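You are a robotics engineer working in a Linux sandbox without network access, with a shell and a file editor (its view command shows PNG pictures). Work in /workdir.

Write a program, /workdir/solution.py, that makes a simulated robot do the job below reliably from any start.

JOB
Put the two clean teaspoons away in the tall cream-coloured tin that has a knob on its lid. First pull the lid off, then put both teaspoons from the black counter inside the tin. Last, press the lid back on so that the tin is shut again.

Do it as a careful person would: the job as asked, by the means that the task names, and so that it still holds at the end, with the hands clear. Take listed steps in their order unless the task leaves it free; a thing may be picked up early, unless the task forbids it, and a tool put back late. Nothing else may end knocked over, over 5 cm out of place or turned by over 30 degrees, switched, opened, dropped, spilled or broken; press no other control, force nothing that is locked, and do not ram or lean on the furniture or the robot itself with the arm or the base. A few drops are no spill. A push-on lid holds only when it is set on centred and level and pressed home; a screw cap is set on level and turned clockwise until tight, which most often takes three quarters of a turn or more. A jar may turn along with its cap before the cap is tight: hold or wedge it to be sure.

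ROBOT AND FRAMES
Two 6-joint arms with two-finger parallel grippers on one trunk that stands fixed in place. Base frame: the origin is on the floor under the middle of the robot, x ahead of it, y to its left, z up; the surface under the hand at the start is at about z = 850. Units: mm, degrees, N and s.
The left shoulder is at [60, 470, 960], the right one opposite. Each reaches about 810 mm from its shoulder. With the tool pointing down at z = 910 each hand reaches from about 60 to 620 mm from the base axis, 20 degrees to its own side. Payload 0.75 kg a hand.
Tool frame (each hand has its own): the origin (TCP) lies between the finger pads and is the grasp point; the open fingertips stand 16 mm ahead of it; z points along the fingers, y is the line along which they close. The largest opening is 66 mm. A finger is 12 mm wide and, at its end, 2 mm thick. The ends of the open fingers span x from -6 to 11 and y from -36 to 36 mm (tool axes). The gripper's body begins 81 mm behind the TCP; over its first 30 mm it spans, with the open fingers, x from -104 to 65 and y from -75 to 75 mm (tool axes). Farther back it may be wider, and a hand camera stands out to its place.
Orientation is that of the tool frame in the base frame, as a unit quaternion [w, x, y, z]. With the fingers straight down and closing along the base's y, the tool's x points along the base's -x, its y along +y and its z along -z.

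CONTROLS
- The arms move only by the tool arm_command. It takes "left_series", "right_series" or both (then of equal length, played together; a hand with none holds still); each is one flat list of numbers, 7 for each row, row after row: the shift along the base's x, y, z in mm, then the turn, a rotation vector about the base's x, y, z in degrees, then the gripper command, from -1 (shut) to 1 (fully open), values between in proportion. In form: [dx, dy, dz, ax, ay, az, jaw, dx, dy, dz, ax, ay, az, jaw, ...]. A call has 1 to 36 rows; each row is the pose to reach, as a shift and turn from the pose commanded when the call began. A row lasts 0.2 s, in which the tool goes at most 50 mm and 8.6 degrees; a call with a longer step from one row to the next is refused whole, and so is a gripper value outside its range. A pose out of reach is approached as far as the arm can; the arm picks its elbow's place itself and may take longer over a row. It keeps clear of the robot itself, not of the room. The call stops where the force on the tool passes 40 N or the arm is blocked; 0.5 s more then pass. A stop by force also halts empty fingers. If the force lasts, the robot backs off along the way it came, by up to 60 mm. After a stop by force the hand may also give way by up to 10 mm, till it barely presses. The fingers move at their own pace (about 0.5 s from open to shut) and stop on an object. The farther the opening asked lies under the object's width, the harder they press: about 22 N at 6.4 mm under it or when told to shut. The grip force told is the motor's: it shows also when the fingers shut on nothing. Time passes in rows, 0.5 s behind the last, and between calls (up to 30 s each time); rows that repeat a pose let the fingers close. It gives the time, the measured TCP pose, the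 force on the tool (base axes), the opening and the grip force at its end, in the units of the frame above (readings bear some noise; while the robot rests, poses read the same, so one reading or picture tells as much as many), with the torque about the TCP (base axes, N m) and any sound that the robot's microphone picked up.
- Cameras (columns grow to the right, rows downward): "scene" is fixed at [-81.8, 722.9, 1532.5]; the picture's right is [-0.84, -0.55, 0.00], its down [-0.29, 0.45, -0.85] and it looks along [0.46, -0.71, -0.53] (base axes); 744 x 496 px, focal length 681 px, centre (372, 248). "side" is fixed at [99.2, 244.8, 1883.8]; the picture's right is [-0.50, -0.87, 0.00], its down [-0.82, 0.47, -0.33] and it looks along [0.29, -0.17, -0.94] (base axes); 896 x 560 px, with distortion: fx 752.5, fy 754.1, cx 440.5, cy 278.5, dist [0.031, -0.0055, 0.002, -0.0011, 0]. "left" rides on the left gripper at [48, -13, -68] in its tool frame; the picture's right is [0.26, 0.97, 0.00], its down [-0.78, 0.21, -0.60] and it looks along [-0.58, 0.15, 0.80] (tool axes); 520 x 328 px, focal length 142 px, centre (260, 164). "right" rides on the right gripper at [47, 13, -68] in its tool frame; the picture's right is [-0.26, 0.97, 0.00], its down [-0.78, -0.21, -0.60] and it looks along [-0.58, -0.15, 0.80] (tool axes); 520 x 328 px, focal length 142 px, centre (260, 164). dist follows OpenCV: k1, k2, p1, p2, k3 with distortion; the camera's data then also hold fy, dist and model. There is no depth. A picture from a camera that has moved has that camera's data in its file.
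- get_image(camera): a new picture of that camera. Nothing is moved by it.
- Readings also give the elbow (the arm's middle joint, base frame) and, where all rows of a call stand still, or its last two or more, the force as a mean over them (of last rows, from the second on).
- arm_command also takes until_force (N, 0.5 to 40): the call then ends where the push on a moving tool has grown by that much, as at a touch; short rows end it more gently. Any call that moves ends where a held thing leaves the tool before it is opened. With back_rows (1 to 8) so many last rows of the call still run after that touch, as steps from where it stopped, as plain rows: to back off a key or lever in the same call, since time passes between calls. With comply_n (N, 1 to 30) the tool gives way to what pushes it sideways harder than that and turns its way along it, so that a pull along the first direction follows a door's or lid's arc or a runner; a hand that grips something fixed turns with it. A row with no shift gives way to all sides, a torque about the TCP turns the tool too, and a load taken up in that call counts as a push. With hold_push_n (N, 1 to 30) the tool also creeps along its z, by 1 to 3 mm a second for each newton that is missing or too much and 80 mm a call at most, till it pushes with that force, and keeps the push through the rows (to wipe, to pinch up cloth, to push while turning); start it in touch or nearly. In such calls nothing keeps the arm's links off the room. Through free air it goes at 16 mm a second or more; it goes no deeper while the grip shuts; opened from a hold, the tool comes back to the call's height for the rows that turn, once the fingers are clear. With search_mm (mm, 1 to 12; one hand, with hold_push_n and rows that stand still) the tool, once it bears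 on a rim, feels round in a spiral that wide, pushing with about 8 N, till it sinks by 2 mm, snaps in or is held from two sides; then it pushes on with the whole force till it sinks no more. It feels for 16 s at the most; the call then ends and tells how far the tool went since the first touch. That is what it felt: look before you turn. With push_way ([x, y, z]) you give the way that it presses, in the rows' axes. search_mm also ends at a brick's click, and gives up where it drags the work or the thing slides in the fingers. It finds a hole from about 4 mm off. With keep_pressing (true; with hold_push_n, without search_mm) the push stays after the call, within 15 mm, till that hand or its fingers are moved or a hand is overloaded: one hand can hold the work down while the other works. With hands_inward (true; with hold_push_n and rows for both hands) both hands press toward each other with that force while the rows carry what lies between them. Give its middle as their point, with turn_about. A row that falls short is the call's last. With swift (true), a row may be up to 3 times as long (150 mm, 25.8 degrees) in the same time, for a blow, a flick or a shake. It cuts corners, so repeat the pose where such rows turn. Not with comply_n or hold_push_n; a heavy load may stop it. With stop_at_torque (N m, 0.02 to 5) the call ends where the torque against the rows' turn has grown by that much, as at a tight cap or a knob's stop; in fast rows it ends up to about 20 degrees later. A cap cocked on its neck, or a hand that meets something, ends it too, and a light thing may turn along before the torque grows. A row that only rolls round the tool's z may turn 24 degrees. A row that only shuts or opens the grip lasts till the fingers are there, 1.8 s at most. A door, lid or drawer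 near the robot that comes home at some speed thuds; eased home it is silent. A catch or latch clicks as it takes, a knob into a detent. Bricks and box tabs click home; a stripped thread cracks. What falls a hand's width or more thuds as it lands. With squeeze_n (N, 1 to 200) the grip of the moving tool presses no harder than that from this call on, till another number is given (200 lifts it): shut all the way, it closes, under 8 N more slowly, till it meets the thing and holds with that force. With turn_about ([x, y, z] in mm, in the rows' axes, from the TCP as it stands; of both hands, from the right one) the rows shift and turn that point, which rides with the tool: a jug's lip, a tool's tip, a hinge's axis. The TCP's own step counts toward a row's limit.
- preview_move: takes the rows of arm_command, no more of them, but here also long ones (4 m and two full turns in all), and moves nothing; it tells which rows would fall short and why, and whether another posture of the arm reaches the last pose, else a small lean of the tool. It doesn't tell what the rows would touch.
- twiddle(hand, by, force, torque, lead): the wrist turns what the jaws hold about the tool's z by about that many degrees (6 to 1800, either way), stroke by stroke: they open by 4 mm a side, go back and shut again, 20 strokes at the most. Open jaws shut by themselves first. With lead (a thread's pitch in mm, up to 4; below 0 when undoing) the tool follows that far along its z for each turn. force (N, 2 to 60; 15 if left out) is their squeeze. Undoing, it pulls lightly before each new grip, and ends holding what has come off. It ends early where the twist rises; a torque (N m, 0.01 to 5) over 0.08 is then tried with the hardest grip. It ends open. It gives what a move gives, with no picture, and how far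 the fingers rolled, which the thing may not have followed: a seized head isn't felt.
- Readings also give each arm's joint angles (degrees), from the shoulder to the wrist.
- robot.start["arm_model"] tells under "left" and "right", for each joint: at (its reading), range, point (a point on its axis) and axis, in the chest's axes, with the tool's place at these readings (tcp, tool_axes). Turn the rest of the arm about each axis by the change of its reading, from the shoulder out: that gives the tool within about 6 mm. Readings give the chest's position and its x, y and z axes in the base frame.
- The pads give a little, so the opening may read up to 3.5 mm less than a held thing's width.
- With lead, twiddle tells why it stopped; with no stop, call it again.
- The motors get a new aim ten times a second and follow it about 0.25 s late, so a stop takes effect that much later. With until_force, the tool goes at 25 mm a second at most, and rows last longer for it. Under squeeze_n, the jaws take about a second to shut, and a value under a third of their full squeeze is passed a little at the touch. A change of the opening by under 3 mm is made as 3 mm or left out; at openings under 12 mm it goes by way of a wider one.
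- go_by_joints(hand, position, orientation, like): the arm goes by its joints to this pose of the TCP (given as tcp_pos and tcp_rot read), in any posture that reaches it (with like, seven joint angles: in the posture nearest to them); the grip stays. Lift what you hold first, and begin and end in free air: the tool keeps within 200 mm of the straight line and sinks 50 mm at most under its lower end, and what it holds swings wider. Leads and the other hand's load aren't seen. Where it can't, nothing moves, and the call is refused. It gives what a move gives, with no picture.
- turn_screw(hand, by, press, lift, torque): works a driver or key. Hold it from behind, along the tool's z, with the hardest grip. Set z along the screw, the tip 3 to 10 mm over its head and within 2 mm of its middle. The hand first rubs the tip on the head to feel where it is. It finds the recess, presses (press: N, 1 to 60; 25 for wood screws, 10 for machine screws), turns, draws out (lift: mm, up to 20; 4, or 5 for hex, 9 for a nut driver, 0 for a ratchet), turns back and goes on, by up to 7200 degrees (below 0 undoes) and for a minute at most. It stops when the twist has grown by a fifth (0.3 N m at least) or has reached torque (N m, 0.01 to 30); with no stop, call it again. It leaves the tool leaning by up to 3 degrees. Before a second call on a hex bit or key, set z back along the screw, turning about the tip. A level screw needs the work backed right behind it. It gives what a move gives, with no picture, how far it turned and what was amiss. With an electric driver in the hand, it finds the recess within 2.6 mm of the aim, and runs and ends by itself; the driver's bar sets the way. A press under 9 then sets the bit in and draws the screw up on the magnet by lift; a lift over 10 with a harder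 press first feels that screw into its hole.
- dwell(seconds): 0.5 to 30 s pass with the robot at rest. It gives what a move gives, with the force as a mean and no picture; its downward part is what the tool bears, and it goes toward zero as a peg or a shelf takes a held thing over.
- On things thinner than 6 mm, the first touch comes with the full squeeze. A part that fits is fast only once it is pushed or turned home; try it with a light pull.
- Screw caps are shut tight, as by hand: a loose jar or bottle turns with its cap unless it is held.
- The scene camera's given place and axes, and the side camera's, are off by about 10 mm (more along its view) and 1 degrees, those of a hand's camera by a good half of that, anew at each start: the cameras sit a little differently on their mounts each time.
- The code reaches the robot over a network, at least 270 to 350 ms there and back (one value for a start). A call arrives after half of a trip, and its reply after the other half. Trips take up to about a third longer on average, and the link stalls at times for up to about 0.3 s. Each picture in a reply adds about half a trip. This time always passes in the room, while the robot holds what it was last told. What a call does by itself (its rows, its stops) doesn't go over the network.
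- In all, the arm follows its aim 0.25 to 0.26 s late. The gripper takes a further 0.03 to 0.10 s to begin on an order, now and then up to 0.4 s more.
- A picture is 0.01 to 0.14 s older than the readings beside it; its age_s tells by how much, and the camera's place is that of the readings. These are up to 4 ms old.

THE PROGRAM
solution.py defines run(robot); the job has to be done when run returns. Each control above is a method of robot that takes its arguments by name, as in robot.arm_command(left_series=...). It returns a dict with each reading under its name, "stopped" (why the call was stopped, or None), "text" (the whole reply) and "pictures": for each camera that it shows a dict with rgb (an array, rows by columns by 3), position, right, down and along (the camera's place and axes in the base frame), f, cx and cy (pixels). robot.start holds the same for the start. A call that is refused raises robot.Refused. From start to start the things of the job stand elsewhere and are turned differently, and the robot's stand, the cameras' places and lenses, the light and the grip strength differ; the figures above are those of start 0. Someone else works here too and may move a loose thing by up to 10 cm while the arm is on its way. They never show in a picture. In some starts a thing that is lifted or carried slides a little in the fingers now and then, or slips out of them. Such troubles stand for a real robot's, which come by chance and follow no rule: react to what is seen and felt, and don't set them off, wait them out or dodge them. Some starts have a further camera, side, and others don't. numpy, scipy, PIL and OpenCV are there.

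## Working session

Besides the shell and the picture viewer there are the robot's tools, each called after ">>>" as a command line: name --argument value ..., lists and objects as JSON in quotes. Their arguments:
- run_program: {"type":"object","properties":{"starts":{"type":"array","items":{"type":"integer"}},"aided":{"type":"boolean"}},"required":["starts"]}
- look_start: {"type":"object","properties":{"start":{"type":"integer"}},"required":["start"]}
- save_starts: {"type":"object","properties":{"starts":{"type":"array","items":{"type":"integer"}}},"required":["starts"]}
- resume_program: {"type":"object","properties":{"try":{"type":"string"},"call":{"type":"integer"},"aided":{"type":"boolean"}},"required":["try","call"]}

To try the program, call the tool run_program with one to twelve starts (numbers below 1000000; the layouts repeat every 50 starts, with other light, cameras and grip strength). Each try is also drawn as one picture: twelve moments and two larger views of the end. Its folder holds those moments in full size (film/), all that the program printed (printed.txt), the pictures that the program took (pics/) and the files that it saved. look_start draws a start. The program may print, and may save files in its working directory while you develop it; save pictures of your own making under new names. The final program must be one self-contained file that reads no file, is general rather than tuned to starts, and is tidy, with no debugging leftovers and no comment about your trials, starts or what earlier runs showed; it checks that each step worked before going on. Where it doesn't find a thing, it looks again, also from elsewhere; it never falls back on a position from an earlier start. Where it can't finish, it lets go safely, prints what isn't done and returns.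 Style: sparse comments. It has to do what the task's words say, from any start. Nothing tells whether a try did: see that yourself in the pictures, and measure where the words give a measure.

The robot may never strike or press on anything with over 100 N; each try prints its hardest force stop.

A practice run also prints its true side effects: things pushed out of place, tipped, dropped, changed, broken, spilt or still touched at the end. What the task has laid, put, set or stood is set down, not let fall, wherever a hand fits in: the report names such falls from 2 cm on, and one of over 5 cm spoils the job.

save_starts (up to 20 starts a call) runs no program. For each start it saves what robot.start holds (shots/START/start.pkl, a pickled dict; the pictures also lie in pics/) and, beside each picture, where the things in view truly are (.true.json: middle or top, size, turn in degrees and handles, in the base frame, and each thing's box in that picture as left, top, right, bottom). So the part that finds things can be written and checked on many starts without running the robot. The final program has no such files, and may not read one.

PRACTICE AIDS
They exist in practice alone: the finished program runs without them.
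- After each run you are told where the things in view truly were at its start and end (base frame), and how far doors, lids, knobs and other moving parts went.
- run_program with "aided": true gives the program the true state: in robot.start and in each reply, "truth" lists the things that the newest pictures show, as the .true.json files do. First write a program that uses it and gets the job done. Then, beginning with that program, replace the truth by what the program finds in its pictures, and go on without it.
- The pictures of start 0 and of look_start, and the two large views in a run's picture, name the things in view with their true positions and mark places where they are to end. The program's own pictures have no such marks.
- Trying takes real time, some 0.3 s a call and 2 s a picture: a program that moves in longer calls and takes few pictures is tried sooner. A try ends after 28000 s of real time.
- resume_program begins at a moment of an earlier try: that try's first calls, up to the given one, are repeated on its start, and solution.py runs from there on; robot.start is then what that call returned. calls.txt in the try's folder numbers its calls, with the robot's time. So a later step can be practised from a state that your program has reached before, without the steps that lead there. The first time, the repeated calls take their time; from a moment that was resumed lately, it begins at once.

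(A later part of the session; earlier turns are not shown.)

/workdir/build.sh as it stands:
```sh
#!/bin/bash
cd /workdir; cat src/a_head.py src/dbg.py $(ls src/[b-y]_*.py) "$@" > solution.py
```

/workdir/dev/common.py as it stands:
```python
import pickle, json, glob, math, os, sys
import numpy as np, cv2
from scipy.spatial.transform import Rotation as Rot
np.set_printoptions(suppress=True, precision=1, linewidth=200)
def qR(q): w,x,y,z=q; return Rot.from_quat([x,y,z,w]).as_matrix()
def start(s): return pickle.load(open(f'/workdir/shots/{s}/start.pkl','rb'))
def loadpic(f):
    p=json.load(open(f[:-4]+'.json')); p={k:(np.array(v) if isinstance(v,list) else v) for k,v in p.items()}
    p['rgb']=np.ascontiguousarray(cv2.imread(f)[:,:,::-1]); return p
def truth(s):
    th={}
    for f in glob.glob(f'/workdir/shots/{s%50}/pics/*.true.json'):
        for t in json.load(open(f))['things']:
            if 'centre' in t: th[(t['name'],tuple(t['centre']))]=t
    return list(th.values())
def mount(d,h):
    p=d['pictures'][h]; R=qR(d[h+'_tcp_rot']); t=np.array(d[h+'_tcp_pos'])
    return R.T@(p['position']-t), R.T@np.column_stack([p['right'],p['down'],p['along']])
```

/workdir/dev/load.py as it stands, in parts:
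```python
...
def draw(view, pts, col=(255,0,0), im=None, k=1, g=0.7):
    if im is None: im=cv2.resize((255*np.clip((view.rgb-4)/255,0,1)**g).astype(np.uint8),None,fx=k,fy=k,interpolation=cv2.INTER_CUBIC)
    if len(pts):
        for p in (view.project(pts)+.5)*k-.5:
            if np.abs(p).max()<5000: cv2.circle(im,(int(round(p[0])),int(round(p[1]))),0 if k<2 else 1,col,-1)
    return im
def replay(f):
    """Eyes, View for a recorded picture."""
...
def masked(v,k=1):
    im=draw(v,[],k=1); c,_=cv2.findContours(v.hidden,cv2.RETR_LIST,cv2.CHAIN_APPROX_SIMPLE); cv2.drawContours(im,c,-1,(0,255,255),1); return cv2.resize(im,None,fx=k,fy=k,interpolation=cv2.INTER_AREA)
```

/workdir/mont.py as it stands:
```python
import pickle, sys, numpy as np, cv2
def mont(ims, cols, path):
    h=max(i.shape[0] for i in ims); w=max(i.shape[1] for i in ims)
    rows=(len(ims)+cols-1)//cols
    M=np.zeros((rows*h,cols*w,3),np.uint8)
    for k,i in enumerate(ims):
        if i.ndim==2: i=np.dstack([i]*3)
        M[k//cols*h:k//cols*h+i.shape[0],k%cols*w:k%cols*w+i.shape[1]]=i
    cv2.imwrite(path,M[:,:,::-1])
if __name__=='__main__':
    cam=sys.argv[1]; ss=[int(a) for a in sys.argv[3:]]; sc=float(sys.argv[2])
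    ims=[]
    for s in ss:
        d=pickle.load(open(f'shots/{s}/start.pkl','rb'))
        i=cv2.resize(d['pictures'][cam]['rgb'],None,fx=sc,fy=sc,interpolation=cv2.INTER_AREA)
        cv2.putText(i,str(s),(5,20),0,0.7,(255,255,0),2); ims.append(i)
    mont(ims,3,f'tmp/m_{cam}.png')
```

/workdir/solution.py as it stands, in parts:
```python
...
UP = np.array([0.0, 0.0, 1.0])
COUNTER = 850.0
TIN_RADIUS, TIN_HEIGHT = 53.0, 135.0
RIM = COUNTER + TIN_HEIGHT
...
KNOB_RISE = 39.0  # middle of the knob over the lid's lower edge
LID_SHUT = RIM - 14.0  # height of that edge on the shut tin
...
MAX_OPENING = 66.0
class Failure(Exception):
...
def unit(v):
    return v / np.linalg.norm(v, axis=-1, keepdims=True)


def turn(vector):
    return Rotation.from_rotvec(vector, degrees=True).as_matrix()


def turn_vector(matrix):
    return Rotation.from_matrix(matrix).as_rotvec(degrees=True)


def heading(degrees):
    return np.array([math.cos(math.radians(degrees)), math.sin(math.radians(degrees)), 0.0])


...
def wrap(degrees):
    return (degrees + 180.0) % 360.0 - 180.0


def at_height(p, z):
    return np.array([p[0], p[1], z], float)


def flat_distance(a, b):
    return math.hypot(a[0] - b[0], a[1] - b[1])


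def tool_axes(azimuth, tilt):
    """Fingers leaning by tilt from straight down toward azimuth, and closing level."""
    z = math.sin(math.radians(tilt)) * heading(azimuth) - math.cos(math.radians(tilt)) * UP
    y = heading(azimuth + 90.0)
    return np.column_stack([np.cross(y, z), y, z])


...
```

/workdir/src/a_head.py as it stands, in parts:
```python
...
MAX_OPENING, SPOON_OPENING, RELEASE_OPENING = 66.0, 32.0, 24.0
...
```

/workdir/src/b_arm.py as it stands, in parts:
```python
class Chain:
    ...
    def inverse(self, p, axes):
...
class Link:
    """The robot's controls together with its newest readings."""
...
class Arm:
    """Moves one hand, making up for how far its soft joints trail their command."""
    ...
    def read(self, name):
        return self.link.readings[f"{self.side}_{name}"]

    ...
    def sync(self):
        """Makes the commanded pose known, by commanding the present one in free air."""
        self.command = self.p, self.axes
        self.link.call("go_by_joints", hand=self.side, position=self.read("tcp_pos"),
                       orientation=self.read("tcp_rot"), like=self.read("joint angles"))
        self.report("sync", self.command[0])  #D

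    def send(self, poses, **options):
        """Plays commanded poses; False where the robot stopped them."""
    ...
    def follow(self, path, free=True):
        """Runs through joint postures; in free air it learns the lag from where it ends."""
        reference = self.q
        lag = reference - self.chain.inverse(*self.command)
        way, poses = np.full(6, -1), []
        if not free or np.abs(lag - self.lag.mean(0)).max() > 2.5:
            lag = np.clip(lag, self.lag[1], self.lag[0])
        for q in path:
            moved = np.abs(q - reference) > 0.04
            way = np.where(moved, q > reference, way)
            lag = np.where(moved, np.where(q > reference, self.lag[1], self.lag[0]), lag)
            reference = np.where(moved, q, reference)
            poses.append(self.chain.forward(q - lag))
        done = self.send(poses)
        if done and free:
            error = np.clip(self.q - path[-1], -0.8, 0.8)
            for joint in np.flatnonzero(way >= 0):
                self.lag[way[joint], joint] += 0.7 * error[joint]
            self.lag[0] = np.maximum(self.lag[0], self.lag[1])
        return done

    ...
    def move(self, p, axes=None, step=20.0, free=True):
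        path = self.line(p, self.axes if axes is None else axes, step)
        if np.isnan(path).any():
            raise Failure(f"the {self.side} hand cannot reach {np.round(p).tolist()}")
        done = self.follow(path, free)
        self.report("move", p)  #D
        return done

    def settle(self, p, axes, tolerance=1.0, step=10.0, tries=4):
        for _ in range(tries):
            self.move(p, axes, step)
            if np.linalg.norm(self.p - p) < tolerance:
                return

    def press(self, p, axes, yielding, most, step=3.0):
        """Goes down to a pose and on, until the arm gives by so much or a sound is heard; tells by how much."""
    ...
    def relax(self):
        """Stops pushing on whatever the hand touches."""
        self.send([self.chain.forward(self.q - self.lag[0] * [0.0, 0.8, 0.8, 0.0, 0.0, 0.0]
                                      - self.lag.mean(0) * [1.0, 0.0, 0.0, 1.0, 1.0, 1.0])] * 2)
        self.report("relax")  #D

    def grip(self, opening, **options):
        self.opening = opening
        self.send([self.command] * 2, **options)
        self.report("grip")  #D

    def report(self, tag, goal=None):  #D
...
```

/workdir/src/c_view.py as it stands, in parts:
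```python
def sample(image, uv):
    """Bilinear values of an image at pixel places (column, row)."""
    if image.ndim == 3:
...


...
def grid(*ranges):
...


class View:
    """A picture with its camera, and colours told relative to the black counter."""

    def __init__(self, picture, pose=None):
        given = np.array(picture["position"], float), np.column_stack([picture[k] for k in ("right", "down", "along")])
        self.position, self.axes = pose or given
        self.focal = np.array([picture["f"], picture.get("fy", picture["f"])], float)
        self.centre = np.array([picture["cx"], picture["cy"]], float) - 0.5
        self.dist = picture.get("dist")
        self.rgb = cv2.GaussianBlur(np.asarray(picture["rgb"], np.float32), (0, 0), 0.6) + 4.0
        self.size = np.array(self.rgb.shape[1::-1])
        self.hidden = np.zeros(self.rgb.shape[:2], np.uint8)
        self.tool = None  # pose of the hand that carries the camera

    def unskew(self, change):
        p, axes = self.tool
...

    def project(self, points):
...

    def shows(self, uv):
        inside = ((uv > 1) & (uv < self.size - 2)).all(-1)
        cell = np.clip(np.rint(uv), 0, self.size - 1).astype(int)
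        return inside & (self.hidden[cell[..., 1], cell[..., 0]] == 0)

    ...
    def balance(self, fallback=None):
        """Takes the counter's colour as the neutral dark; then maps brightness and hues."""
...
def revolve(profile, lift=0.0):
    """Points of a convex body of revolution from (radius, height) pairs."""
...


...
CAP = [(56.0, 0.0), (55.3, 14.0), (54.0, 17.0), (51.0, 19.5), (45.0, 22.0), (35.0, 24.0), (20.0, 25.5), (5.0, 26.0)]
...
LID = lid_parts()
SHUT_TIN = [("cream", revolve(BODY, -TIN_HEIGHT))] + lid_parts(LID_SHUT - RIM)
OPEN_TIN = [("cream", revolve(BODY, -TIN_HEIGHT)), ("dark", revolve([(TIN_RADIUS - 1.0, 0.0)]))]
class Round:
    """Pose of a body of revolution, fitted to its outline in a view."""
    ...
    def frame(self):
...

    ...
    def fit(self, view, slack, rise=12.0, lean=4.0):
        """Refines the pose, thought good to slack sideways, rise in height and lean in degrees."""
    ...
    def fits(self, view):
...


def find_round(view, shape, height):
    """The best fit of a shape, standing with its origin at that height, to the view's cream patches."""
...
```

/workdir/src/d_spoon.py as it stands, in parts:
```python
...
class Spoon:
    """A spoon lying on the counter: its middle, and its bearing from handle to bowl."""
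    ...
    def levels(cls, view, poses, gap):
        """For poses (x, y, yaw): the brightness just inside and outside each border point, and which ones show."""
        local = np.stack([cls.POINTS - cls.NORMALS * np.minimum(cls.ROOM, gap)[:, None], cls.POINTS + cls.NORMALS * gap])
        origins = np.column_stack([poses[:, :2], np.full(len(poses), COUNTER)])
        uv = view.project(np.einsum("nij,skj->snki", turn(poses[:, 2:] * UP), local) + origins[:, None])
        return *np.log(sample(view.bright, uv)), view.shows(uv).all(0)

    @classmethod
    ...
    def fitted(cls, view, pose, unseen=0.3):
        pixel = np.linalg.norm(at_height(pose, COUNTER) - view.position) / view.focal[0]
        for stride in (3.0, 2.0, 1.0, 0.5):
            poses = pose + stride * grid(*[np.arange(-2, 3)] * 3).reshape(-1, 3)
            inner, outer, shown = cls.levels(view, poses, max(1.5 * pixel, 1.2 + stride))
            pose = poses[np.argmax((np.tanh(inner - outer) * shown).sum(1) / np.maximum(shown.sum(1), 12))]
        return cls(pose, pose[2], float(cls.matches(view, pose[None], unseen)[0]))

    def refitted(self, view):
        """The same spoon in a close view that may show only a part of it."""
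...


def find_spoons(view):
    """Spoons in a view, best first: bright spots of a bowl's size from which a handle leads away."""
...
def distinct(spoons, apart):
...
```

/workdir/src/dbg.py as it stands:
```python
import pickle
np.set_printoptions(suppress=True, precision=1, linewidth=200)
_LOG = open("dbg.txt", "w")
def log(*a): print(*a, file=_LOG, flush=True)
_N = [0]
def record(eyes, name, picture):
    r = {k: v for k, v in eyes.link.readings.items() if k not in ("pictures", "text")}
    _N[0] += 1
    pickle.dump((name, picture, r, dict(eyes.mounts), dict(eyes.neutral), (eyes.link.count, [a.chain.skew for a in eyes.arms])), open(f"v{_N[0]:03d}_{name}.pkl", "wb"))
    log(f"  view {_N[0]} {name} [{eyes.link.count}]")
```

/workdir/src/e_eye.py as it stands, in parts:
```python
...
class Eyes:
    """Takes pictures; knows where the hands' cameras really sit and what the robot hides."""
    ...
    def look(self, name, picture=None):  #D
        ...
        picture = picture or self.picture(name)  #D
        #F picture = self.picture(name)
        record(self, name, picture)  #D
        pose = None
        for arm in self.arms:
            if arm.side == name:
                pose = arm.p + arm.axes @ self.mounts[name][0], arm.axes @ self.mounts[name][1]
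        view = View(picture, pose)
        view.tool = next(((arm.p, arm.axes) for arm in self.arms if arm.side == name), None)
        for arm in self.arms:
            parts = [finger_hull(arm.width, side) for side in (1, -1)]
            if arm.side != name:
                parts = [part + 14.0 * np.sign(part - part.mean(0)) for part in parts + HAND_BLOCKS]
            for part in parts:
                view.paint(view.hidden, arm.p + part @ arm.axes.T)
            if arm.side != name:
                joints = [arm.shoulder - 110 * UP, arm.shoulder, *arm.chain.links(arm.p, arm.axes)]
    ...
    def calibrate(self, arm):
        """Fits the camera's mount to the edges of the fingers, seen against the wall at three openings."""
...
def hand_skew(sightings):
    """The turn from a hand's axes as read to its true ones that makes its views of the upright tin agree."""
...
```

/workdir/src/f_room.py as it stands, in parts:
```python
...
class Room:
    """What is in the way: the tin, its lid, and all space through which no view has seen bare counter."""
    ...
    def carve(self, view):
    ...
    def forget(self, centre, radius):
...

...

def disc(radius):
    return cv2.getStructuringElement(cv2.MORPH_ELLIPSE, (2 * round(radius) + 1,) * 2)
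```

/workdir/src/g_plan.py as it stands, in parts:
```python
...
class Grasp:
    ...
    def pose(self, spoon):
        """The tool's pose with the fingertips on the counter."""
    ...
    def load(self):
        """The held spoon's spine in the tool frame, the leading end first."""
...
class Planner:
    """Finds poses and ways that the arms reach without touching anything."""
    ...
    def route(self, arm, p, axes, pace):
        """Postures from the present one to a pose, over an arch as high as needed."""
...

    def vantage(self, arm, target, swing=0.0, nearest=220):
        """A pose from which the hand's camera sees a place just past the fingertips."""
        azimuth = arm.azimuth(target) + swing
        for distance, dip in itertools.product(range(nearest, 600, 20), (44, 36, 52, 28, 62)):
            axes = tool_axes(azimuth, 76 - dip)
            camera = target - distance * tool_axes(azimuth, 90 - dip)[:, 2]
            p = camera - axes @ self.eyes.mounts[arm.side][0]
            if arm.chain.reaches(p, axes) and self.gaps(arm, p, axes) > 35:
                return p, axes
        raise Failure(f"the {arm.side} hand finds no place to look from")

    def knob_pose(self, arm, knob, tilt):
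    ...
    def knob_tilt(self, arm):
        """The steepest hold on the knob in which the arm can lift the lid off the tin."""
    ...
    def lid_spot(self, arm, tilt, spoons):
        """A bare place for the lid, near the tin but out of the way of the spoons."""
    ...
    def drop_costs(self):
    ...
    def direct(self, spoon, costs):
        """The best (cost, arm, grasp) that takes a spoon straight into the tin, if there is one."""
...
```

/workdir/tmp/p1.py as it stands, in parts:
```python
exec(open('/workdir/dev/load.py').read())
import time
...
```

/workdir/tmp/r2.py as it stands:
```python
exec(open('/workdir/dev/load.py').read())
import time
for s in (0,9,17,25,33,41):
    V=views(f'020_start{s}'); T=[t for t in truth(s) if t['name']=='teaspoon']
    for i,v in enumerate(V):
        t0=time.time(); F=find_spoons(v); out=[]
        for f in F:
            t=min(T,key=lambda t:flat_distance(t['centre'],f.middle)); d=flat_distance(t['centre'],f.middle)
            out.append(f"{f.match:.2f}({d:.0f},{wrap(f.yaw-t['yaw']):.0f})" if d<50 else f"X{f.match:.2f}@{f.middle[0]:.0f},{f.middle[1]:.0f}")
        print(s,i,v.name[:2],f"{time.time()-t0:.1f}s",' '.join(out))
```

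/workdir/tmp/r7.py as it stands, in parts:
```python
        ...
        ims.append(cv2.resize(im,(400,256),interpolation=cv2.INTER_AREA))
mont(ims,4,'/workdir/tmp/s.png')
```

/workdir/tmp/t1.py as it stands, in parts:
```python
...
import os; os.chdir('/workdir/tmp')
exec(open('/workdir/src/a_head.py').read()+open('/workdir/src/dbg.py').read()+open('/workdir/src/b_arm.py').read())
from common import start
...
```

```bash
cd /workdir; cat > src/h_job.py <<'E'
class Job:
    def __init__(self, robot):
        self.link = Link(robot)
        self.arms = [Arm(self.link, side) for side in ("left", "right")]
        self.eyes = Eyes(self.link, self.arms)
        self.room = Room()
        self.plan = Planner(self.arms, self.eyes, self.room)
        self.spoons, self.stowed = [], 0

    # Getting about

    def travel(self, arm, p, axes):
        arm.follow(self.plan.route(arm, p, axes, 3.0 if len(arm.load) else 4.5))
        arm.report("travel", p)  #D

    def perch(self, arm, inward, out, tilt, up=145.0):
        """Goes high over the counter, turned by so many degrees toward the robot's middle."""
        azimuth = -inward * np.sign(arm.shoulder[1])
        self.travel(arm, arm.shoulder + out * heading(azimuth) + up * UP, tool_axes(azimuth, tilt))

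    def park(self, arm):
        self.perch(arm, 0, 330, 20, up=190.0)

    def look_at(self, arm, target, swing=0.0):
        if arm.opening < MAX_OPENING and not len(arm.load):
            arm.grip(MAX_OPENING)
        self.travel(arm, *self.plan.vantage(arm, target, swing))
        return self.eyes.look(arm.side)

    # Finding things

    def survey(self):
        views = []
        for arm in self.arms:
            arm.sync()
            for inward, tilt in ((18, 55), (5, 65), (30, 60)):
                self.perch(arm, inward, 440, tilt, up=200.0)
                if self.eyes.calibrate(arm):
                    break
            for place in ((45, 450, 24), (45, 400, 0), (15, 500, 15)):
                self.perch(arm, *place)
                views.append(self.eyes.look(arm.side))
            self.park(arm)
        fixed = [self.eyes.look(name) for name in self.eyes.fixed]
        sightings = [(view, tin) for view in views + fixed if (tin := find_round(view, SHUT_TIN, RIM))]
        if not sightings:
            raise Failure("the tin is nowhere to be seen")
        self.room.tin = at_height(np.median([tin.origin for _, tin in sightings], axis=0), RIM)
        self.room.lid = at_height(self.room.tin, LID_SHUT)
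        for arm in self.arms:
            for swing in (-22, 22):
                view = self.look_at(arm, self.room.tin - 35 * UP, swing)
                views.append(view)
                if tin := find_round(view, SHUT_TIN, RIM):
                    sightings.append((view, tin))
            own = [(view, tin) for view, tin in sightings if view.name == arm.side]
            if own:
                skew = hand_skew(own)
                log("skew", arm.side, len(own), turn_vector(skew))  #D
                arm.unskew(skew)
                for view in views:
                    if view.name == arm.side:
                        view.unskew(skew)
            self.park(arm)
        for view in views:
            self.room.carve(view)
        self.room.forget(self.room.tin, TIN_RADIUS + 30)
        self.spoons = distinct([spoon for view in views + fixed for spoon in find_spoons(view) if spoon.match > 0.8], 60.0)
        log("spoons", [(s.middle, s.yaw, s.match) for s in self.spoons])  #D

    def locate(self, arm, shape, origin, swing=0.0):
        view = self.look_at(arm, origin + shape[0][1].mean(0) / 2, swing)
        found = Round(shape, origin).fit(view, 25.0)
        if not found.fits(view):
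            found = find_round(view, shape, origin[2])
        if found is None:
            raise Failure("not found")
        found = Round(shape, found.origin, found.axis).fit(view, 6.0)
        check(self, found)  #D
        return found

    # The lid

    def take_lid(self, arm, origin, tilt):
        """Closes in on the knob by sight and grips it; gives the lid's pose in the tool frame."""
        for back in (70.0, 30.0):
            p, axes = self.plan.knob_pose(arm, origin + KNOB_RISE * UP, tilt)
            if back > 50:
                self.travel(arm, p - back * axes[:, 2] + 8 * UP, axes)
            else:
                arm.move(p - back * axes[:, 2], axes)
            view = self.eyes.look(arm.side)
            lid = Round(LID, origin).fit(view, 10.0, 6.0, 3.0)
            check(self, lid)  #D
            origin = lid.origin
        p, axes = self.plan.knob_pose(arm, origin + KNOB_RISE * UP, tilt)
        arm.settle(p, axes)
        arm.grip(0.0)
        if not 14 < arm.width < 25:
            raise Failure("the fingers missed the knob")
        self.room.lid = None
        arm.load = (origin + revolve(CAP)[::3] - arm.p) @ arm.axes
        return self.held_lid(arm, (origin - arm.p) @ arm.axes, UP @ arm.axes)

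    def held_lid(self, arm, origin, axis):
        lid = Round(LID, arm.p + arm.axes @ origin, arm.axes @ axis).fit(self.eyes.look(arm.side), 4.0, 4.0, 4.0)
        check(self, lid)  #D
        return (lid.origin - arm.p) @ arm.axes, lid.axis @ arm.axes

    def lid_pose(self, arm, hold, origin, lean=np.zeros(3)):
        """The tool's pose that puts the held lid's origin at a place, turned by lean from level."""
        axes = tool_axes(arm.azimuth(origin), math.degrees(math.acos(-hold[1][2])))
        axes = turn(lean) @ turn(np.degrees(np.cross(axes @ hold[1], UP))) @ axes
        return origin - axes @ hold[0], axes

    def open_tin(self):
        arm = min(self.arms, key=lambda arm: flat_distance(arm.shoulder, self.room.tin))
        self.room.tin = at_height(self.locate(arm, SHUT_TIN, self.room.tin).origin, RIM)
        tilt = self.plan.knob_tilt(arm)
        spot = self.plan.lid_spot(arm, tilt, self.spoons)
        hold = self.take_lid(arm, at_height(self.room.tin, LID_SHUT), tilt)
        arm.move(arm.p + 38 * UP, step=6.0, free=False)
        hold = self.held_lid(arm, *hold)
        self.travel(arm, *self.lid_pose(arm, hold, spot + 30 * UP))
        p, axes = self.lid_pose(arm, hold, spot)
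        log("set lid", arm.press(p, axes, 2.5, 15))
        arm.relax()
        arm.load = np.zeros((0, 3))
        arm.grip(MAX_OPENING)
        arm.move(arm.p - 60 * axes[:, 2] + 15 * UP)
        self.room.lid = spot
        self.room.lid = at_height(Round(LID, spot).fit(self.eyes.look(arm.side), 12.0).origin, COUNTER)
        self.room.tin = at_height(self.locate(arm, OPEN_TIN, self.room.tin).origin, RIM)
        self.park(arm)

    def close_tin(self):
        arm = min(self.arms, key=lambda arm: flat_distance(arm.shoulder, self.room.tin))
        self.room.tin = at_height(self.locate(arm, OPEN_TIN, self.room.tin).origin, RIM)
        tilt = self.plan.knob_tilt(arm)
        self.travel(arm, *self.plan.knob_pose(arm, self.room.tin + (KNOB_RISE + 25) * UP, tilt))
        rim = Round(OPEN_TIN, self.room.tin).fit(self.eyes.look(arm.side), 8.0, 6.0, 3.0)
        check(self, rim)  #D
        lid = self.locate(arm, LID, self.room.lid)
        hold = self.take_lid(arm, lid.origin, tilt)
        arm.move(arm.p + 25 * UP, step=8.0, free=False)
        low = -heading(arm.azimuth(rim.origin))
        lean = 12 * np.cross(UP, low)
        self.travel(arm, *self.lid_pose(arm, hold, rim.origin + 32 * UP))
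        hold = self.held_lid(arm, *hold)
        arm.move(*self.lid_pose(arm, hold, rim.origin + 14 * low + 26 * UP, lean))
        arm.settle(*self.lid_pose(arm, hold, rim.origin + 14 * low + 16 * UP, lean))
        for shift, rise, part in ((14, 4, 1), (-3, 4, 1), (-6, -7, 0), (0, -8, 0)):
            arm.move(*self.lid_pose(arm, hold, rim.origin + shift * low + rise * UP, part * lean), step=4.0, free=False)
        p, axes = self.lid_pose(arm, hold, rim.origin - 14 * UP)
        log("pressed", arm.press(p, axes, 14, 18), arm.p - p, self.link.sounds)
        arm.relax()
        arm.load = np.zeros((0, 3))
        arm.grip(MAX_OPENING)
        arm.move(arm.p - 60 * axes[:, 2] + 15 * UP)
        self.room.lid = at_height(self.room.tin, LID_SHUT)
        self.locate(arm, SHUT_TIN, self.room.tin)
        self.park(arm)

    # The spoons

    def take_spoon(self, arm, grasp, spoon):
        p, axes = grasp.pose(spoon)
        self.travel(arm, p + 100 * UP, axes)
        spoon = min(find_spoons(self.eyes.look(arm.side)), key=lambda seen: flat_distance(seen.middle, spoon.middle))
        check(self, spoon)  #D
        p, axes = grasp.pose(spoon)
        arm.opening = SPOON_OPENING
        arm.move(p + 100 * UP, axes)
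        arm.move(p + 28 * UP, axes)
        spoon = spoon.refitted(self.eyes.look(arm.side))
        check(self, spoon)  #D
        p, axes = grasp.pose(spoon)
        arm.move(p + 8 * UP, axes, 8.0)
        log("touch", arm.press(p, axes, 2.5, 15), arm.p - p)
        arm.relax()
        arm.grip(0.0)
        arm.load = grasp.load()
        arm.move(p + 25 * UP, axes, 8.0, free=False)
        arm.move(p + 100 * UP, axes)
        self.eyes.look(arm.side)

    def stow(self, spoon):
        _, arm, grasp = self.plan.direct(spoon, self.plan.drop_costs())
        log("stow", arm.side, grasp)
        self.room.tin = at_height(self.locate(arm, OPEN_TIN, self.room.tin).origin, RIM)
        self.take_spoon(arm, grasp, spoon)
        drop = self.plan.drop(arm, arm.load)
        self.travel(arm, self.room.tin + drop.entry, drop.axes)
        arm.settle(self.room.tin + drop.entry, drop.axes, 3.0)
        spoon_check(self, arm)  #D
        arm.move(self.room.tin + drop.end, drop.axes, 12.0, free=False)
        spoon_check(self, arm)  #D
        arm.load = np.zeros((0, 3))
        arm.grip(RELEASE_OPENING if grasp.bowl_first else 44.0)
        arm.move(self.room.tin + drop.entry, drop.axes, free=False)
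        self.locate(arm, OPEN_TIN, self.room.tin)
        self.park(arm)


def run(robot):
    job = Job(robot)
    job.survey()
    job.open_tin()
    for spoon in job.spoons[:2]:
        job.stow(spoon)
    job.close_tin()
E
cat >> src/dbg.py <<'E'
def _truth(job, name): return [t for t in job.link.readings.get("truth") or [] if t["name"] == name and "centre" in t]
def check(job, found):
    if isinstance(found, Spoon):
        t = min(_truth(job, "teaspoon"), key=lambda t: flat_distance(t["centre"], found.middle), default=None)
        log("    = spoon", found.middle, round(found.yaw), round(found.match, 2), t and ("err", (found.middle-t["centre"])[:2], round(wrap(found.yaw-t["yaw"]))))
    else:
        name, dz = ("lid", -22) if found.shape is LID else ("tea canister", 67.5)
        t = _truth(job, name)
        log("    =", name[:3], found.origin, np.degrees(found.axis[:2]), round(found.match, 2), found.support, t and ("err", found.origin-t[0]["centre"]-dz*UP, t[0]["tilt"]))
def spoon_check(job, arm):
    if "truth" not in job.link.robot.start: return
    for cam in job.eyes.fixed[::-1][:1]:
        job.eyes.look(cam)
    mid = arm.p + arm.axes@(arm.load[0]+arm.load[-1])/2; d = unit(arm.axes@(arm.load[0]-arm.load[-1]))
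    t = min(_truth(job, "teaspoon"), key=lambda t: np.linalg.norm(t["centre"]-mid), default=None)
    log("    = held spoon", mid, "tilt", round(math.degrees(math.asin(-d[2]))), "tip", arm.p+arm.axes@arm.load[0]-job.room.tin, t and ("err", mid-t["centre"], t["tilt"], t["foot_top_z"]))
E
python3 - <<'E'
p='/workdir/src/e_eye.py'; s=open(p).read()
s=s.replace("        view.tool = next(","        view.name = name\n        view.tool = next(")
open(p,'w').write(s)
p='/workdir/src/c_view.py'; s=open(p).read()
s=s.replace("        self.tool = None  # pose of the hand that carries the camera","        self.name, self.tool = None, None  # the camera, and the pose of the hand that carries it")
open(p,'w').write(s)
p='/workdir/src/b_arm.py'; s=open(p).read()
s=s.replace('''        done = self.send(poses)
        if done and free:''','''        done = self.send(poses)
        if not done and free:
            raise Failure(f"the {self.side} arm was stopped: {self.link.readings['stopped']}")
        if free:''')
open(p,'w').write(s)
E
./build.sh; python3 -c "import ast;ast.parse(open('/workdir/solution.py').read())"; git add -A src dev >/dev/null; git commit -qm wip
```

```text
bash: git: command not found
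bash: git: command not found
```

>>> run_program --starts '[9]' --aided true

```text
start 9: the program crashed; ended at 132 s after 68 calls; force stops 0; side effects: none; picture: runs/021_start9/film.png
truly, at the start (base frame, mm): tea canister middle [594.0, 109.0, 917.0], turned 13.0 degrees; teaspoon middle [460.0, 200.0, 857.0], turned -90.0 degrees; teaspoon middle [480.0, -190.0, 857.0], turned -90.0 degrees; can of tomatoes middle [380.0, 0.0, 905.0], turned -90.0 degrees; ramekin middle [400.0, -360.0, 873.0], turned -90.0 degrees; lid middle [594.0, 109.0, 993.0], turned 13.0 degrees
truly, at the end (base frame, mm): tea canister middle [594.0, 110.0, 917.0], turned 13.0 degrees; teaspoon middle [460.0, 200.0, 857.0], turned -90.0 degrees; teaspoon middle [480.0, -190.0, 857.0], turned -90.0 degrees; lid middle [658.0, 269.0, 872.0], turned 30.0 degrees; can of tomatoes middle [380.0, 0.0, 905.0], turned -90.0 degrees; garlic skin middle [613.0, 505.0, 866.0], turned -90.0 degrees; ramekin middle [400.0, -360.0, 873.0], turned -90.0 degrees; garlic skin middle [608.0, 516.0, 866.0], turned -90.0 degrees; garlic skin middle [629.0, 507.0, 866.0], turned -90.0 degrees; kitchen scale middle [440.0, -580.0, 859.0], turned -90.0 degrees; kitchen scale tare button middle [354.0, -635.0, 869.0], slid to -0.0 (shut 0.0, open 2.0); mortar middle [648.0, -412.0, 895.0], turned -90.0 degrees; pestle middle [670.0, -620.0, 869.0], turned -65.0 degrees
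truly, parts that move: kitchen scale tare button slides from 0 (shut) to 2 (open) mm: -0 at the start, -0 to -0 on the way, -0 at the end
Traceback (most recent call last):
  File "solution.py", line 1255, in run
    job.stow(spoon)
    ~~~~~~~~^^^^^^^
  File "solution.py", line 1236, in stow
    self.take_spoon(arm, grasp, spoon)
    ~~~~~~~~~~~~~~~^^^^^^^^^^^^^^^^^^^
  File "solution.py", line 1214, in take_spoon
    spoon = min(find_spoons(self.eyes.look(arm.side)), key=lambda seen: flat_distance(seen.middle, spoon.middle))
ValueError: min() iterable argument is empty
```

```bash
cd /workdir; wc -l solution.py src/*; sed 's/ e=\[.*//; s/ F=\[[^]]*\]//' runs/021_start9/dbg.txt | cut -c1-170 | tail -75
```

```text
  1256 solution.py
    66 src/a_head.py
   201 src/b_arm.py
   250 src/c_view.py
    88 src/d_spoon.py
    26 src/dbg.py
   147 src/e_eye.py
    93 src/f_room.py
   174 src/g_plan.py
   211 src/h_job.py
  2512 total
[3] l grip t=7.5 p=[ 476.8  333.8 1164.5] err=None tilt=55.8 w=23.2
[5] l grip t=9.6 p=[ 476.7  334.5 1164.4] err=None tilt=55.8 w=43.2
[7] l grip t=11.7 p=[ 475.5  333.6 1163.9] err=None tilt=55.5 w=66.0
calibrate left [ 1.2  5.2 -3.3  0.1  0.1  0.3] 1.0
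[9] l travel t=15.5 p=[ 377.9  151.3 1105.5] err=[-0.4 -0.5  0.5] tilt=24.2 w=66.0
  view 1 left [10]
[11] l travel t=18.3 p=[ 344.3  188.1 1105.1] err=[1.4 0.9 0.1] tilt=0.2 w=66.0
  view 2 left [12]
[13] l travel t=21.7 p=[ 543.3  338.4 1105. ] err=[ 0.2 -2.2  0. ] tilt=15.1 w=66.0
  view 3 left [14]
[15] l travel t=25.6 p=[ 390.1  470.5 1151.9] err=[0.  0.5 1.9] tilt=20.5 w=66.0
[16] r sync t=26.8 p=[ 268.1 -111.7 1170.5] err=[ 0.6  0.5 -1.1] tilt=0.8 w=66.0
[17] r travel t=31.7 p=[ 476.5 -333.7 1165.4] err=[-2.1  0.3  5.4] tilt=55.4 w=66.0
[18] r grip t=33.1 p=[ 476.5 -334.1 1164.8] err=None tilt=55.6 w=23.4
[20] r grip t=35.5 p=[ 476.4 -334.2 1164.8] err=None tilt=55.6 w=43.4
[22] r grip t=37.4 p=[ 476.4 -334.3 1164.8] err=None tilt=55.6 w=66.0
calibrate right [ 1.   2.6  1.9 -0.2 -0.7 -0. ] 1.0
[24] r travel t=41.1 p=[ 377.9 -152.8 1105.2] err=[-0.4 -1.   0.2] tilt=24.2 w=66.0
  view 4 right [25]
[26] r travel t=43.7 p=[ 343.  -185.9 1105.5] err=[0.1 1.3 0.5] tilt=0.1 w=66.0
  view 5 right [27]
[28] r travel t=47.2 p=[ 544.1 -339.7 1103.9] err=[ 1.   0.9 -1.1] tilt=15.1 w=66.0
  view 6 right [29]
[30] r travel t=51.0 p=[ 389.3 -470.5 1151.6] err=[-0.8 -0.5  1.6] tilt=20.6 w=66.0
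  view 7 scene [31]
  view 8 side [32]
[33] l travel t=57.0 p=[ 560.   185.3 1062.3] err=[ 0.7  2.7 -1.6] tilt=31.9 w=66.0
  view 9 left [34]
[35] l travel t=61.0 p=[ 519.4  135.3 1054.3] err=[ 0.3 -1.6 -9.6] tilt=31.0 w=66.0
  view 10 left [36]
skew left 4 [ 3.9 -1.1 -1. ]
[37] l travel t=65.1 p=[ 388.2  469.3 1154.3] err=[-1.9 -0.7  4.3] tilt=20.8 w=66.0
[38] r travel t=69.9 p=[ 497.9   50.3 1037.3] err=[-0.4 -0.2 -3.7] tilt=47.2 w=66.0
  view 11 right [39]
[40] r travel t=74.2 p=[ 562.4  -17.7 1032.2] err=[  1.7  -0.6 -18.2] tilt=46.1 w=66.0
  view 12 right [41]
skew right 4 [ 0.1 -1.5 -1.5]
[42] r travel t=79.7 p=[ 389.3 -471.3 1155.2] err=[-0.8 -1.3  5.2] tilt=21.0 w=66.0
spoons [(array([472.7, 202. , 850. ]), 267.0, 1.0), (array([ 480.3, -195. ,  850. ]), 270.5, 1.0)]
[43] l travel t=85.8 p=[ 534.1  163.5 1050.1] err=[-0.7 -0.2  0.8] tilt=31.9 w=66.0
  view 13 left [44]
    = tea [593.6 105.2 981.1] [-0.1 -2.8] 0.93 179 ('err', array([-0.4, -3.8, -3.4]), 0)
[45] l travel t=88.3 p=[ 551.5  134.4 1060.3] err=[ 0.4  0.1 -8.1] tilt=46.8 w=66.0
  view 14 left [46]
    = lid [594.7 103.1 966. ] [-1.9 -2.2] 0.63 188 ('err', array([ 0.7, -5.9, -5. ]), 0)
[47] l move t=90.5 p=[ 576.7  113.6 1028.6] err=[-0.  -1.9 -0. ] tilt=48.3 w=66.0
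  view 15 left [48]
    = lid [595.3 103.  966.4] [-2.4 -2. ] 0.73 159 ('err', array([ 1.3, -6. , -4.6]), 0)
[49] l move t=92.7 p=[ 595.6  103.2 1008.2] err=[-0.1  0.5 -0.8] tilt=47.7 w=66.0
[50] l grip t=94.4 p=[ 597.3  102.9 1010.9] err=None tilt=48.0 w=18.0
  view 16 left [51]
    = lid [596.1 105.5 967.9] [-1.3 -2.2] 0.74 102 ('err', array([ 1.1, -5.5, -4.1]), 1)
  !! pop None
[52] l move t=97.4 p=[ 596.9  102.1 1040.4] err=[-0.4 -0.8 -8.5] tilt=47.3 w=18.0
  view 17 left [53]
    = lid [595.1 104.9 997.4] [-0.7 -2.5] 0.76 102 ('err', array([ 1.1, -5.1, -4.6]), 1)
[54] l travel t=103.2 p=[657.6 257.3 920.2] err=[-0.8  1.6 -2.9] tilt=47.9 w=18.0
[55] l move t=105.7 p=[658.6 256.  892.6] err=[ 0.2  0.3 -0.5] tilt=48.0 w=18.0
[56] l move t=107.0 p=[658.5 255.5 891.9] err=[ 0.1 -0.2  1.8] tilt=48.3 w=18.0
[57] l move t=108.6 p=[659.5 255.3 892. ] err=[ 1.1 -0.4  4.9] tilt=48.8 w=18.0
set lid 4.899037948602654
[58] l relax t=109.8 p=[659.4 254.9 891.7] err=None tilt=48.7 w=18.0
[59] l grip t=111.5 p=[660.  255.2 892.7] err=None tilt=48.9 w=65.7
[60] l move t=113.4 p=[618.3 271.6 945.1] err=[-0.2 -0.4 -2.6] tilt=48.7 w=65.7
  view 18 left [61]
[62] l travel t=117.0 p=[ 532.9  159.6 1051. ] err=[-0.   0.1  1.7] tilt=32.3 w=65.7
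  view 19 left [63]
    = tea [593.4 105.8 979.7] [-0.5 -2.4] 1.0 144 ('err', array([-0.6, -4.2, -4.8]), 0)
[64] l travel t=120.9 p=[ 387.2  468.9 1155.7] err=[-2.9 -1.1  5.7] tilt=21.2 w=65.7
stow left Grasp(station=30, bowl_first=True, lean=24)
[65] l travel t=124.7 p=[ 533.5  160.9 1049.3] err=[ 0.8  0.8 -0. ] tilt=32.0 w=65.7
  view 20 left [66]
    = tea [593.3 106.  979.4] [-0.5 -2.4] 1.0 144 ('err', array([-0.7, -4. , -5.1]), 0)
[67] l travel t=130.9 p=[475.4 250.9 964.6] err=[ 0.2  1.5 -1.3] tilt=23.6 w=65.7
  view 21 left [68]
```

```bash
cd /workdir; cat > dev/vs.py <<'E'
# usage: vs.py run cols scale n1 n2 ...  (masked views)
exec(open('/workdir/dev/load.py').read())
run=glob.glob(f'/workdir/runs/{sys.argv[1]}*')[0]; ims=[]
for n in sys.argv[4:]:
    v=replay(glob.glob(f'{run}/v{int(n):03d}_*.pkl')[0])[1]; im=masked(v) if not os.environ.get('RAW') else draw(v,[])
    k=float(sys.argv[3])*520/im.shape[1]; im=cv2.resize(im,None,fx=k,fy=k,interpolation=cv2.INTER_AREA if k<1 else cv2.INTER_CUBIC); cv2.putText(im,n,(4,16),0,.55,(255,255,0),1); ims.append(im)
mont(ims,int(sys.argv[2]),'/workdir/tmp/s.png')
E
python3 dev/vs.py 021 3 1 13 14 15 16 17 18 19 12 21; grep -E "^\[(35|38|40|45)\]" runs/021_start9/dbg.txt
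```

```text
[35] l travel t=61.0 p=[ 519.4  135.3 1054.3] err=[ 0.3 -1.6 -9.6] tilt=31.0 F=[16.6, -13.5, 4.6] w=66.0 e=[0.16, 2.62, -0.1, -0.31, 0.23, 0.43]
[38] r travel t=69.9 p=[ 497.9   50.3 1037.3] err=[-0.4 -0.2 -3.7] tilt=47.2 F=[-16.6, -27.0, -7.9] w=66.0 e=[-0.14, 0.72, 0.14, 0.61, 0.93, -0.36]
[40] r travel t=74.2 p=[ 562.4  -17.7 1032.2] err=[  1.7  -0.6 -18.2] tilt=46.1 F=[9.5, 7.1, -3.6] w=66.0 e=[0.23, 2.93, 0.34, -0.75, 0.17, 0.61]
[45] l travel t=88.3 p=[ 551.5  134.4 1060.3] err=[ 0.4  0.1 -8.1] tilt=46.8 F=[16.5, -11.4, 3.1] w=66.0 e=[0.16, 2.53, -0.26, -0.36, 0.95, 0.43]
```

View /workdir/tmp/s.png

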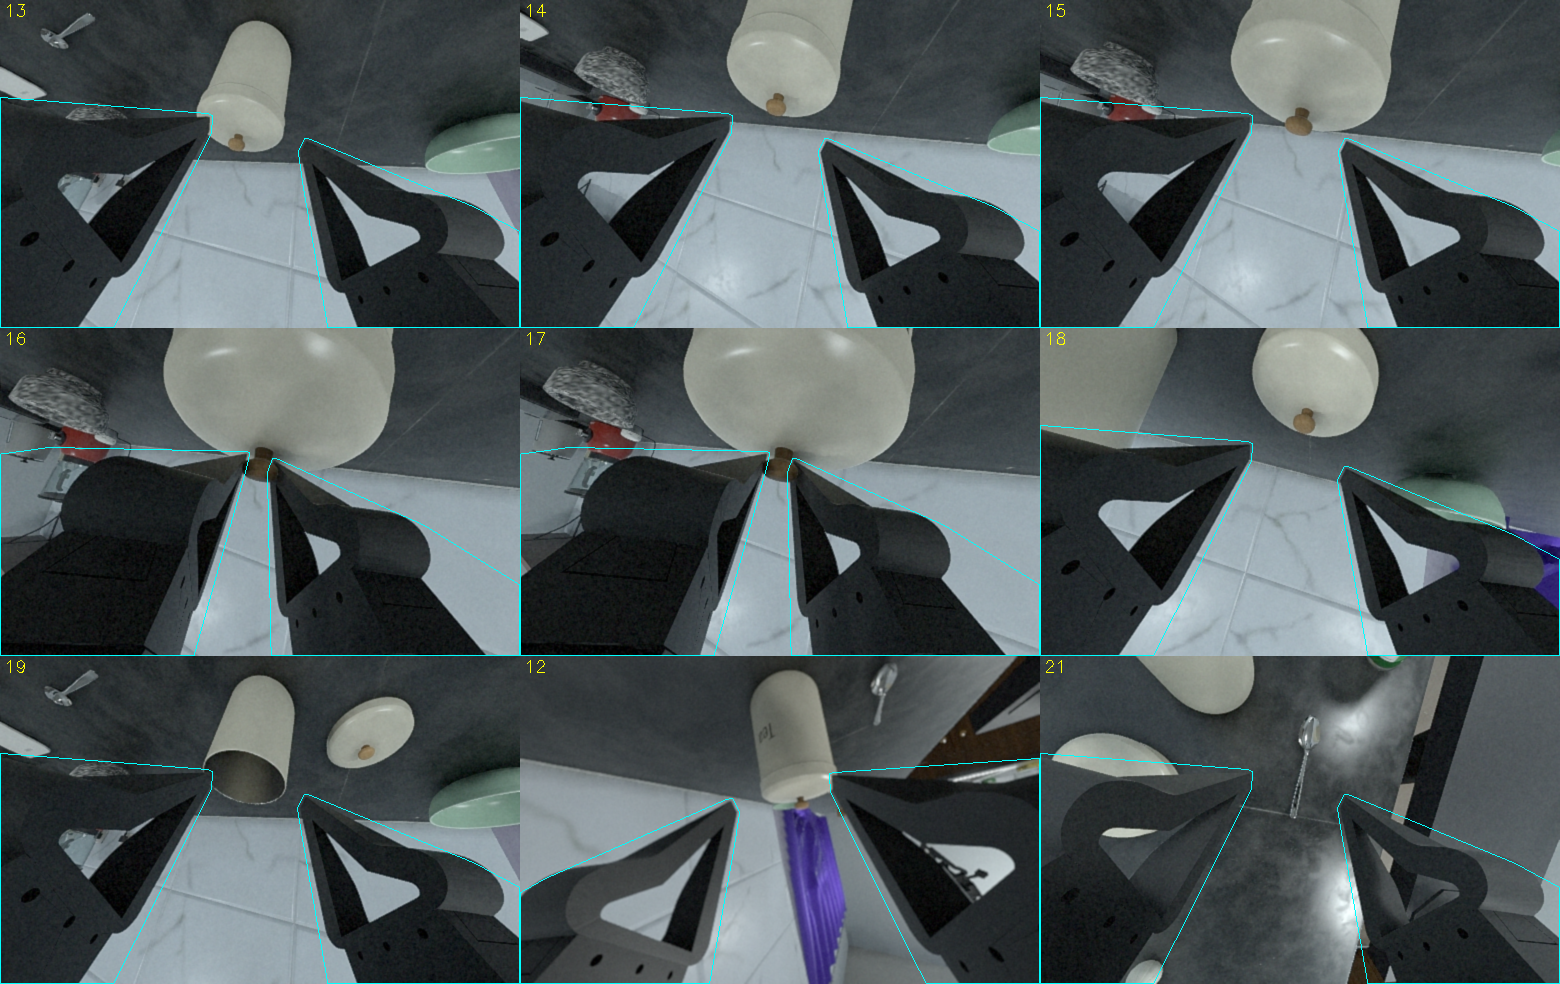

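```bash
cd /workdir; cat > tmp/r8.py <<'E'
exec(open('/workdir/dev/load.py').read())
ims=[]
def ortho(v,c,yaw):
    P=at_height(c,856)+grid(np.arange(28,-28,-.6),np.arange(-88,88,.6))@np.array([heading(yaw+90),heading(yaw)])
    uv=v.project(P); im=sample(v.rgb/v.neutral,uv); im=np.clip(np.log(im)*80+70,0,255).astype(np.uint8); im[~v.shows(uv)]=(0,60,90); return np.ascontiguousarray(im)
v=replay('/workdir/runs/021_start9/v021_left.pkl')[1]; ims.append(ortho(v,[470,200],-90)); print([(s.middle,s.yaw,s.match) for s in [Spoon.fitted(v,np.array([470,200,-90.]))]])
for run in ('017_start1','017_start7','017_start26','016_start1','016_start7','016_start26'):
    for f in sorted(glob.glob(f'/workdir/runs/{run}/pics/*left.png'))[1:9:2]:
        p=loadpic(f); v=View(p).balance(); S=find_spoons(v)
        if S: ims.append(ortho(v,S[0].middle,S[0].yaw)); cv2.putText(ims[-1],f'{S[0].match:.2f}',(3,12),0,.45,(255,255,0),1)
        else: ims.append(cv2.resize(p['rgb'][:160,130:420],(294,94)))
mont(ims,5,'/workdir/tmp/s.png')
E
python3 tmp/r8.py
```

```text
[(array([465.5, 212.5, 850. ]), -91.5, 0.2632562816143036)]
```

View /workdir/tmp/s.png

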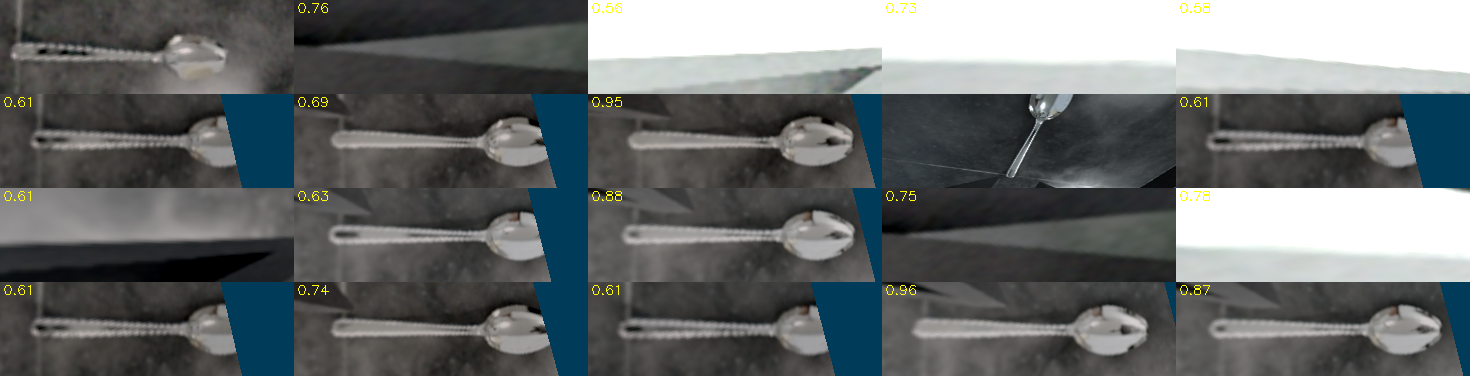

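```bash
cd /workdir; python3 - <<'E'
p='src/d_spoon.py'; s=open(p).read()
s=s.replace('''        return *np.log(sample(view.bright, uv)), view.shows(uv).all(0)
''','''        streak = round(3.5 / view.pixel(origins[0]))
        return *np.log(sample(view.filled(min(streak, 6)), uv)), view.shows(uv).all(0)
''')
s=s.replace('''        pixel = np.linalg.norm(at_height(pose, COUNTER) - view.position) / view.focal[0]
''','''        pixel = view.pixel(at_height(pose, COUNTER))
''')
open(p,'w').write(s)
p='src/c_view.py'; s=open(p).read()
s=s.replace('''    def shows(self, uv):''','''    def pixel(self, point):
        """Width of a pixel at a place."""
        return max((point - self.position) @ self.axes[:, 2], 20.0) / self.focal[0]

    def filled(self, radius):
        """Brightness with dark streaks filled in, such as polished steel shows."""
        if radius not in self.fillings:
            self.fillings[radius] = cv2.morphologyEx(self.bright, cv2.MORPH_CLOSE, disc(radius))
        return self.fillings[radius]

    def shows(self, uv):''')
s=s.replace('''        self.name, self.tool = None''','''        self.fillings = {}
        self.name, self.tool = None''')
s=s.replace('''class View:''','''def disc(radius):
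    return cv2.getStructuringElement(cv2.MORPH_ELLIPSE, (2 * radius + 1,) * 2)


class View:''')
open(p,'w').write(s)
p='src/f_room.py'; s=open(p).read()
s=s[:s.index('def disc(')]
open(p,'w').write(s)
p='src/b_arm.py'; s=open(p).read()
s=s.replace('''        if free:
''','''        if free:
            with open("lag.txt", "a") as f: print(int(self.side == "left"), len(self.load), *np.round(self.q, 2), *way, *np.round(self.q - self.chain.inverse(*self.command), 3), *np.round(path[-1] - path[0], 2), *np.round(self.q - path[-1], 3), file=f)  #D
''')
open(p,'w').write(s)
p='src/g_plan.py'; s=open(p).read()
s=s.replace("nearest=220","nearest=235").replace("tool_axes(azimuth, 76 - dip)","tool_axes(azimuth, 80 - dip)")
open(p,'w').write(s)
p='src/h_job.py'; s=open(p).read()
s=s.replace('''        return self.held_lid(arm, (origin - arm.p) @ arm.axes, UP @ arm.axes)
''','''        self.upright = UP @ arm.axes
        self.seen_upright = None
        return self.held_lid(arm, (origin - arm.p) @ arm.axes, UP @ arm.axes)
''')
s=s.replace('''        return (lid.origin - arm.p) @ arm.axes, lid.axis @ arm.axes
''','''        seen = lid.axis @ arm.axes
        if self.seen_upright is None:
            self.seen_upright = seen
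        return (lid.origin - arm.p) @ arm.axes, turn(np.degrees(np.cross(self.seen_upright, seen))) @ self.upright
''')
s=s.replace("        axes = tool_axes(arm.azimuth(origin), math.degrees(math.acos(-hold[1][2])))","        axes = tool_axes(arm.azimuth(origin), math.degrees(math.acos(-hold[1][2])))")
open(p,'w').write(s)
E
python3 tmp/r8.py; python3 tmp/r2.py | awk '{for(i=5;i<=NF;i++) if($i ~ /^X/) x=x" "substr($i,2,4); else y=y" "substr($i,1,4)} END{print x; print y}'; ./build.sh
```

```text
[(array([465. , 211.5, 850. ]), -91.5, 0.2623584270477295)]
 0.66 0.55 0.59 0.57 0.64 0.55 0.56 0.55 0.58 0.57 0.60
 1.00 0.75 1.00 0.91 0.78 1.00 1.00 1.00 1.00 0.62 1.00 1.00 0.61 0.94 1.00 1.00 0.58 1.00 0.80 1.00 1.00 0.65 1.00 0.81 1.00 1.00 1.00 1.00 0.68 1.00 1.00 0.61 1.00 0.71 1.00 1.00 0.93 1.00 1.00 1.00 0.90 1.00 1.00 1.00 0.98 1.00 1.00 1.00 0.88 1.00 0.88 1.00 0.99 1.00 1.00
```

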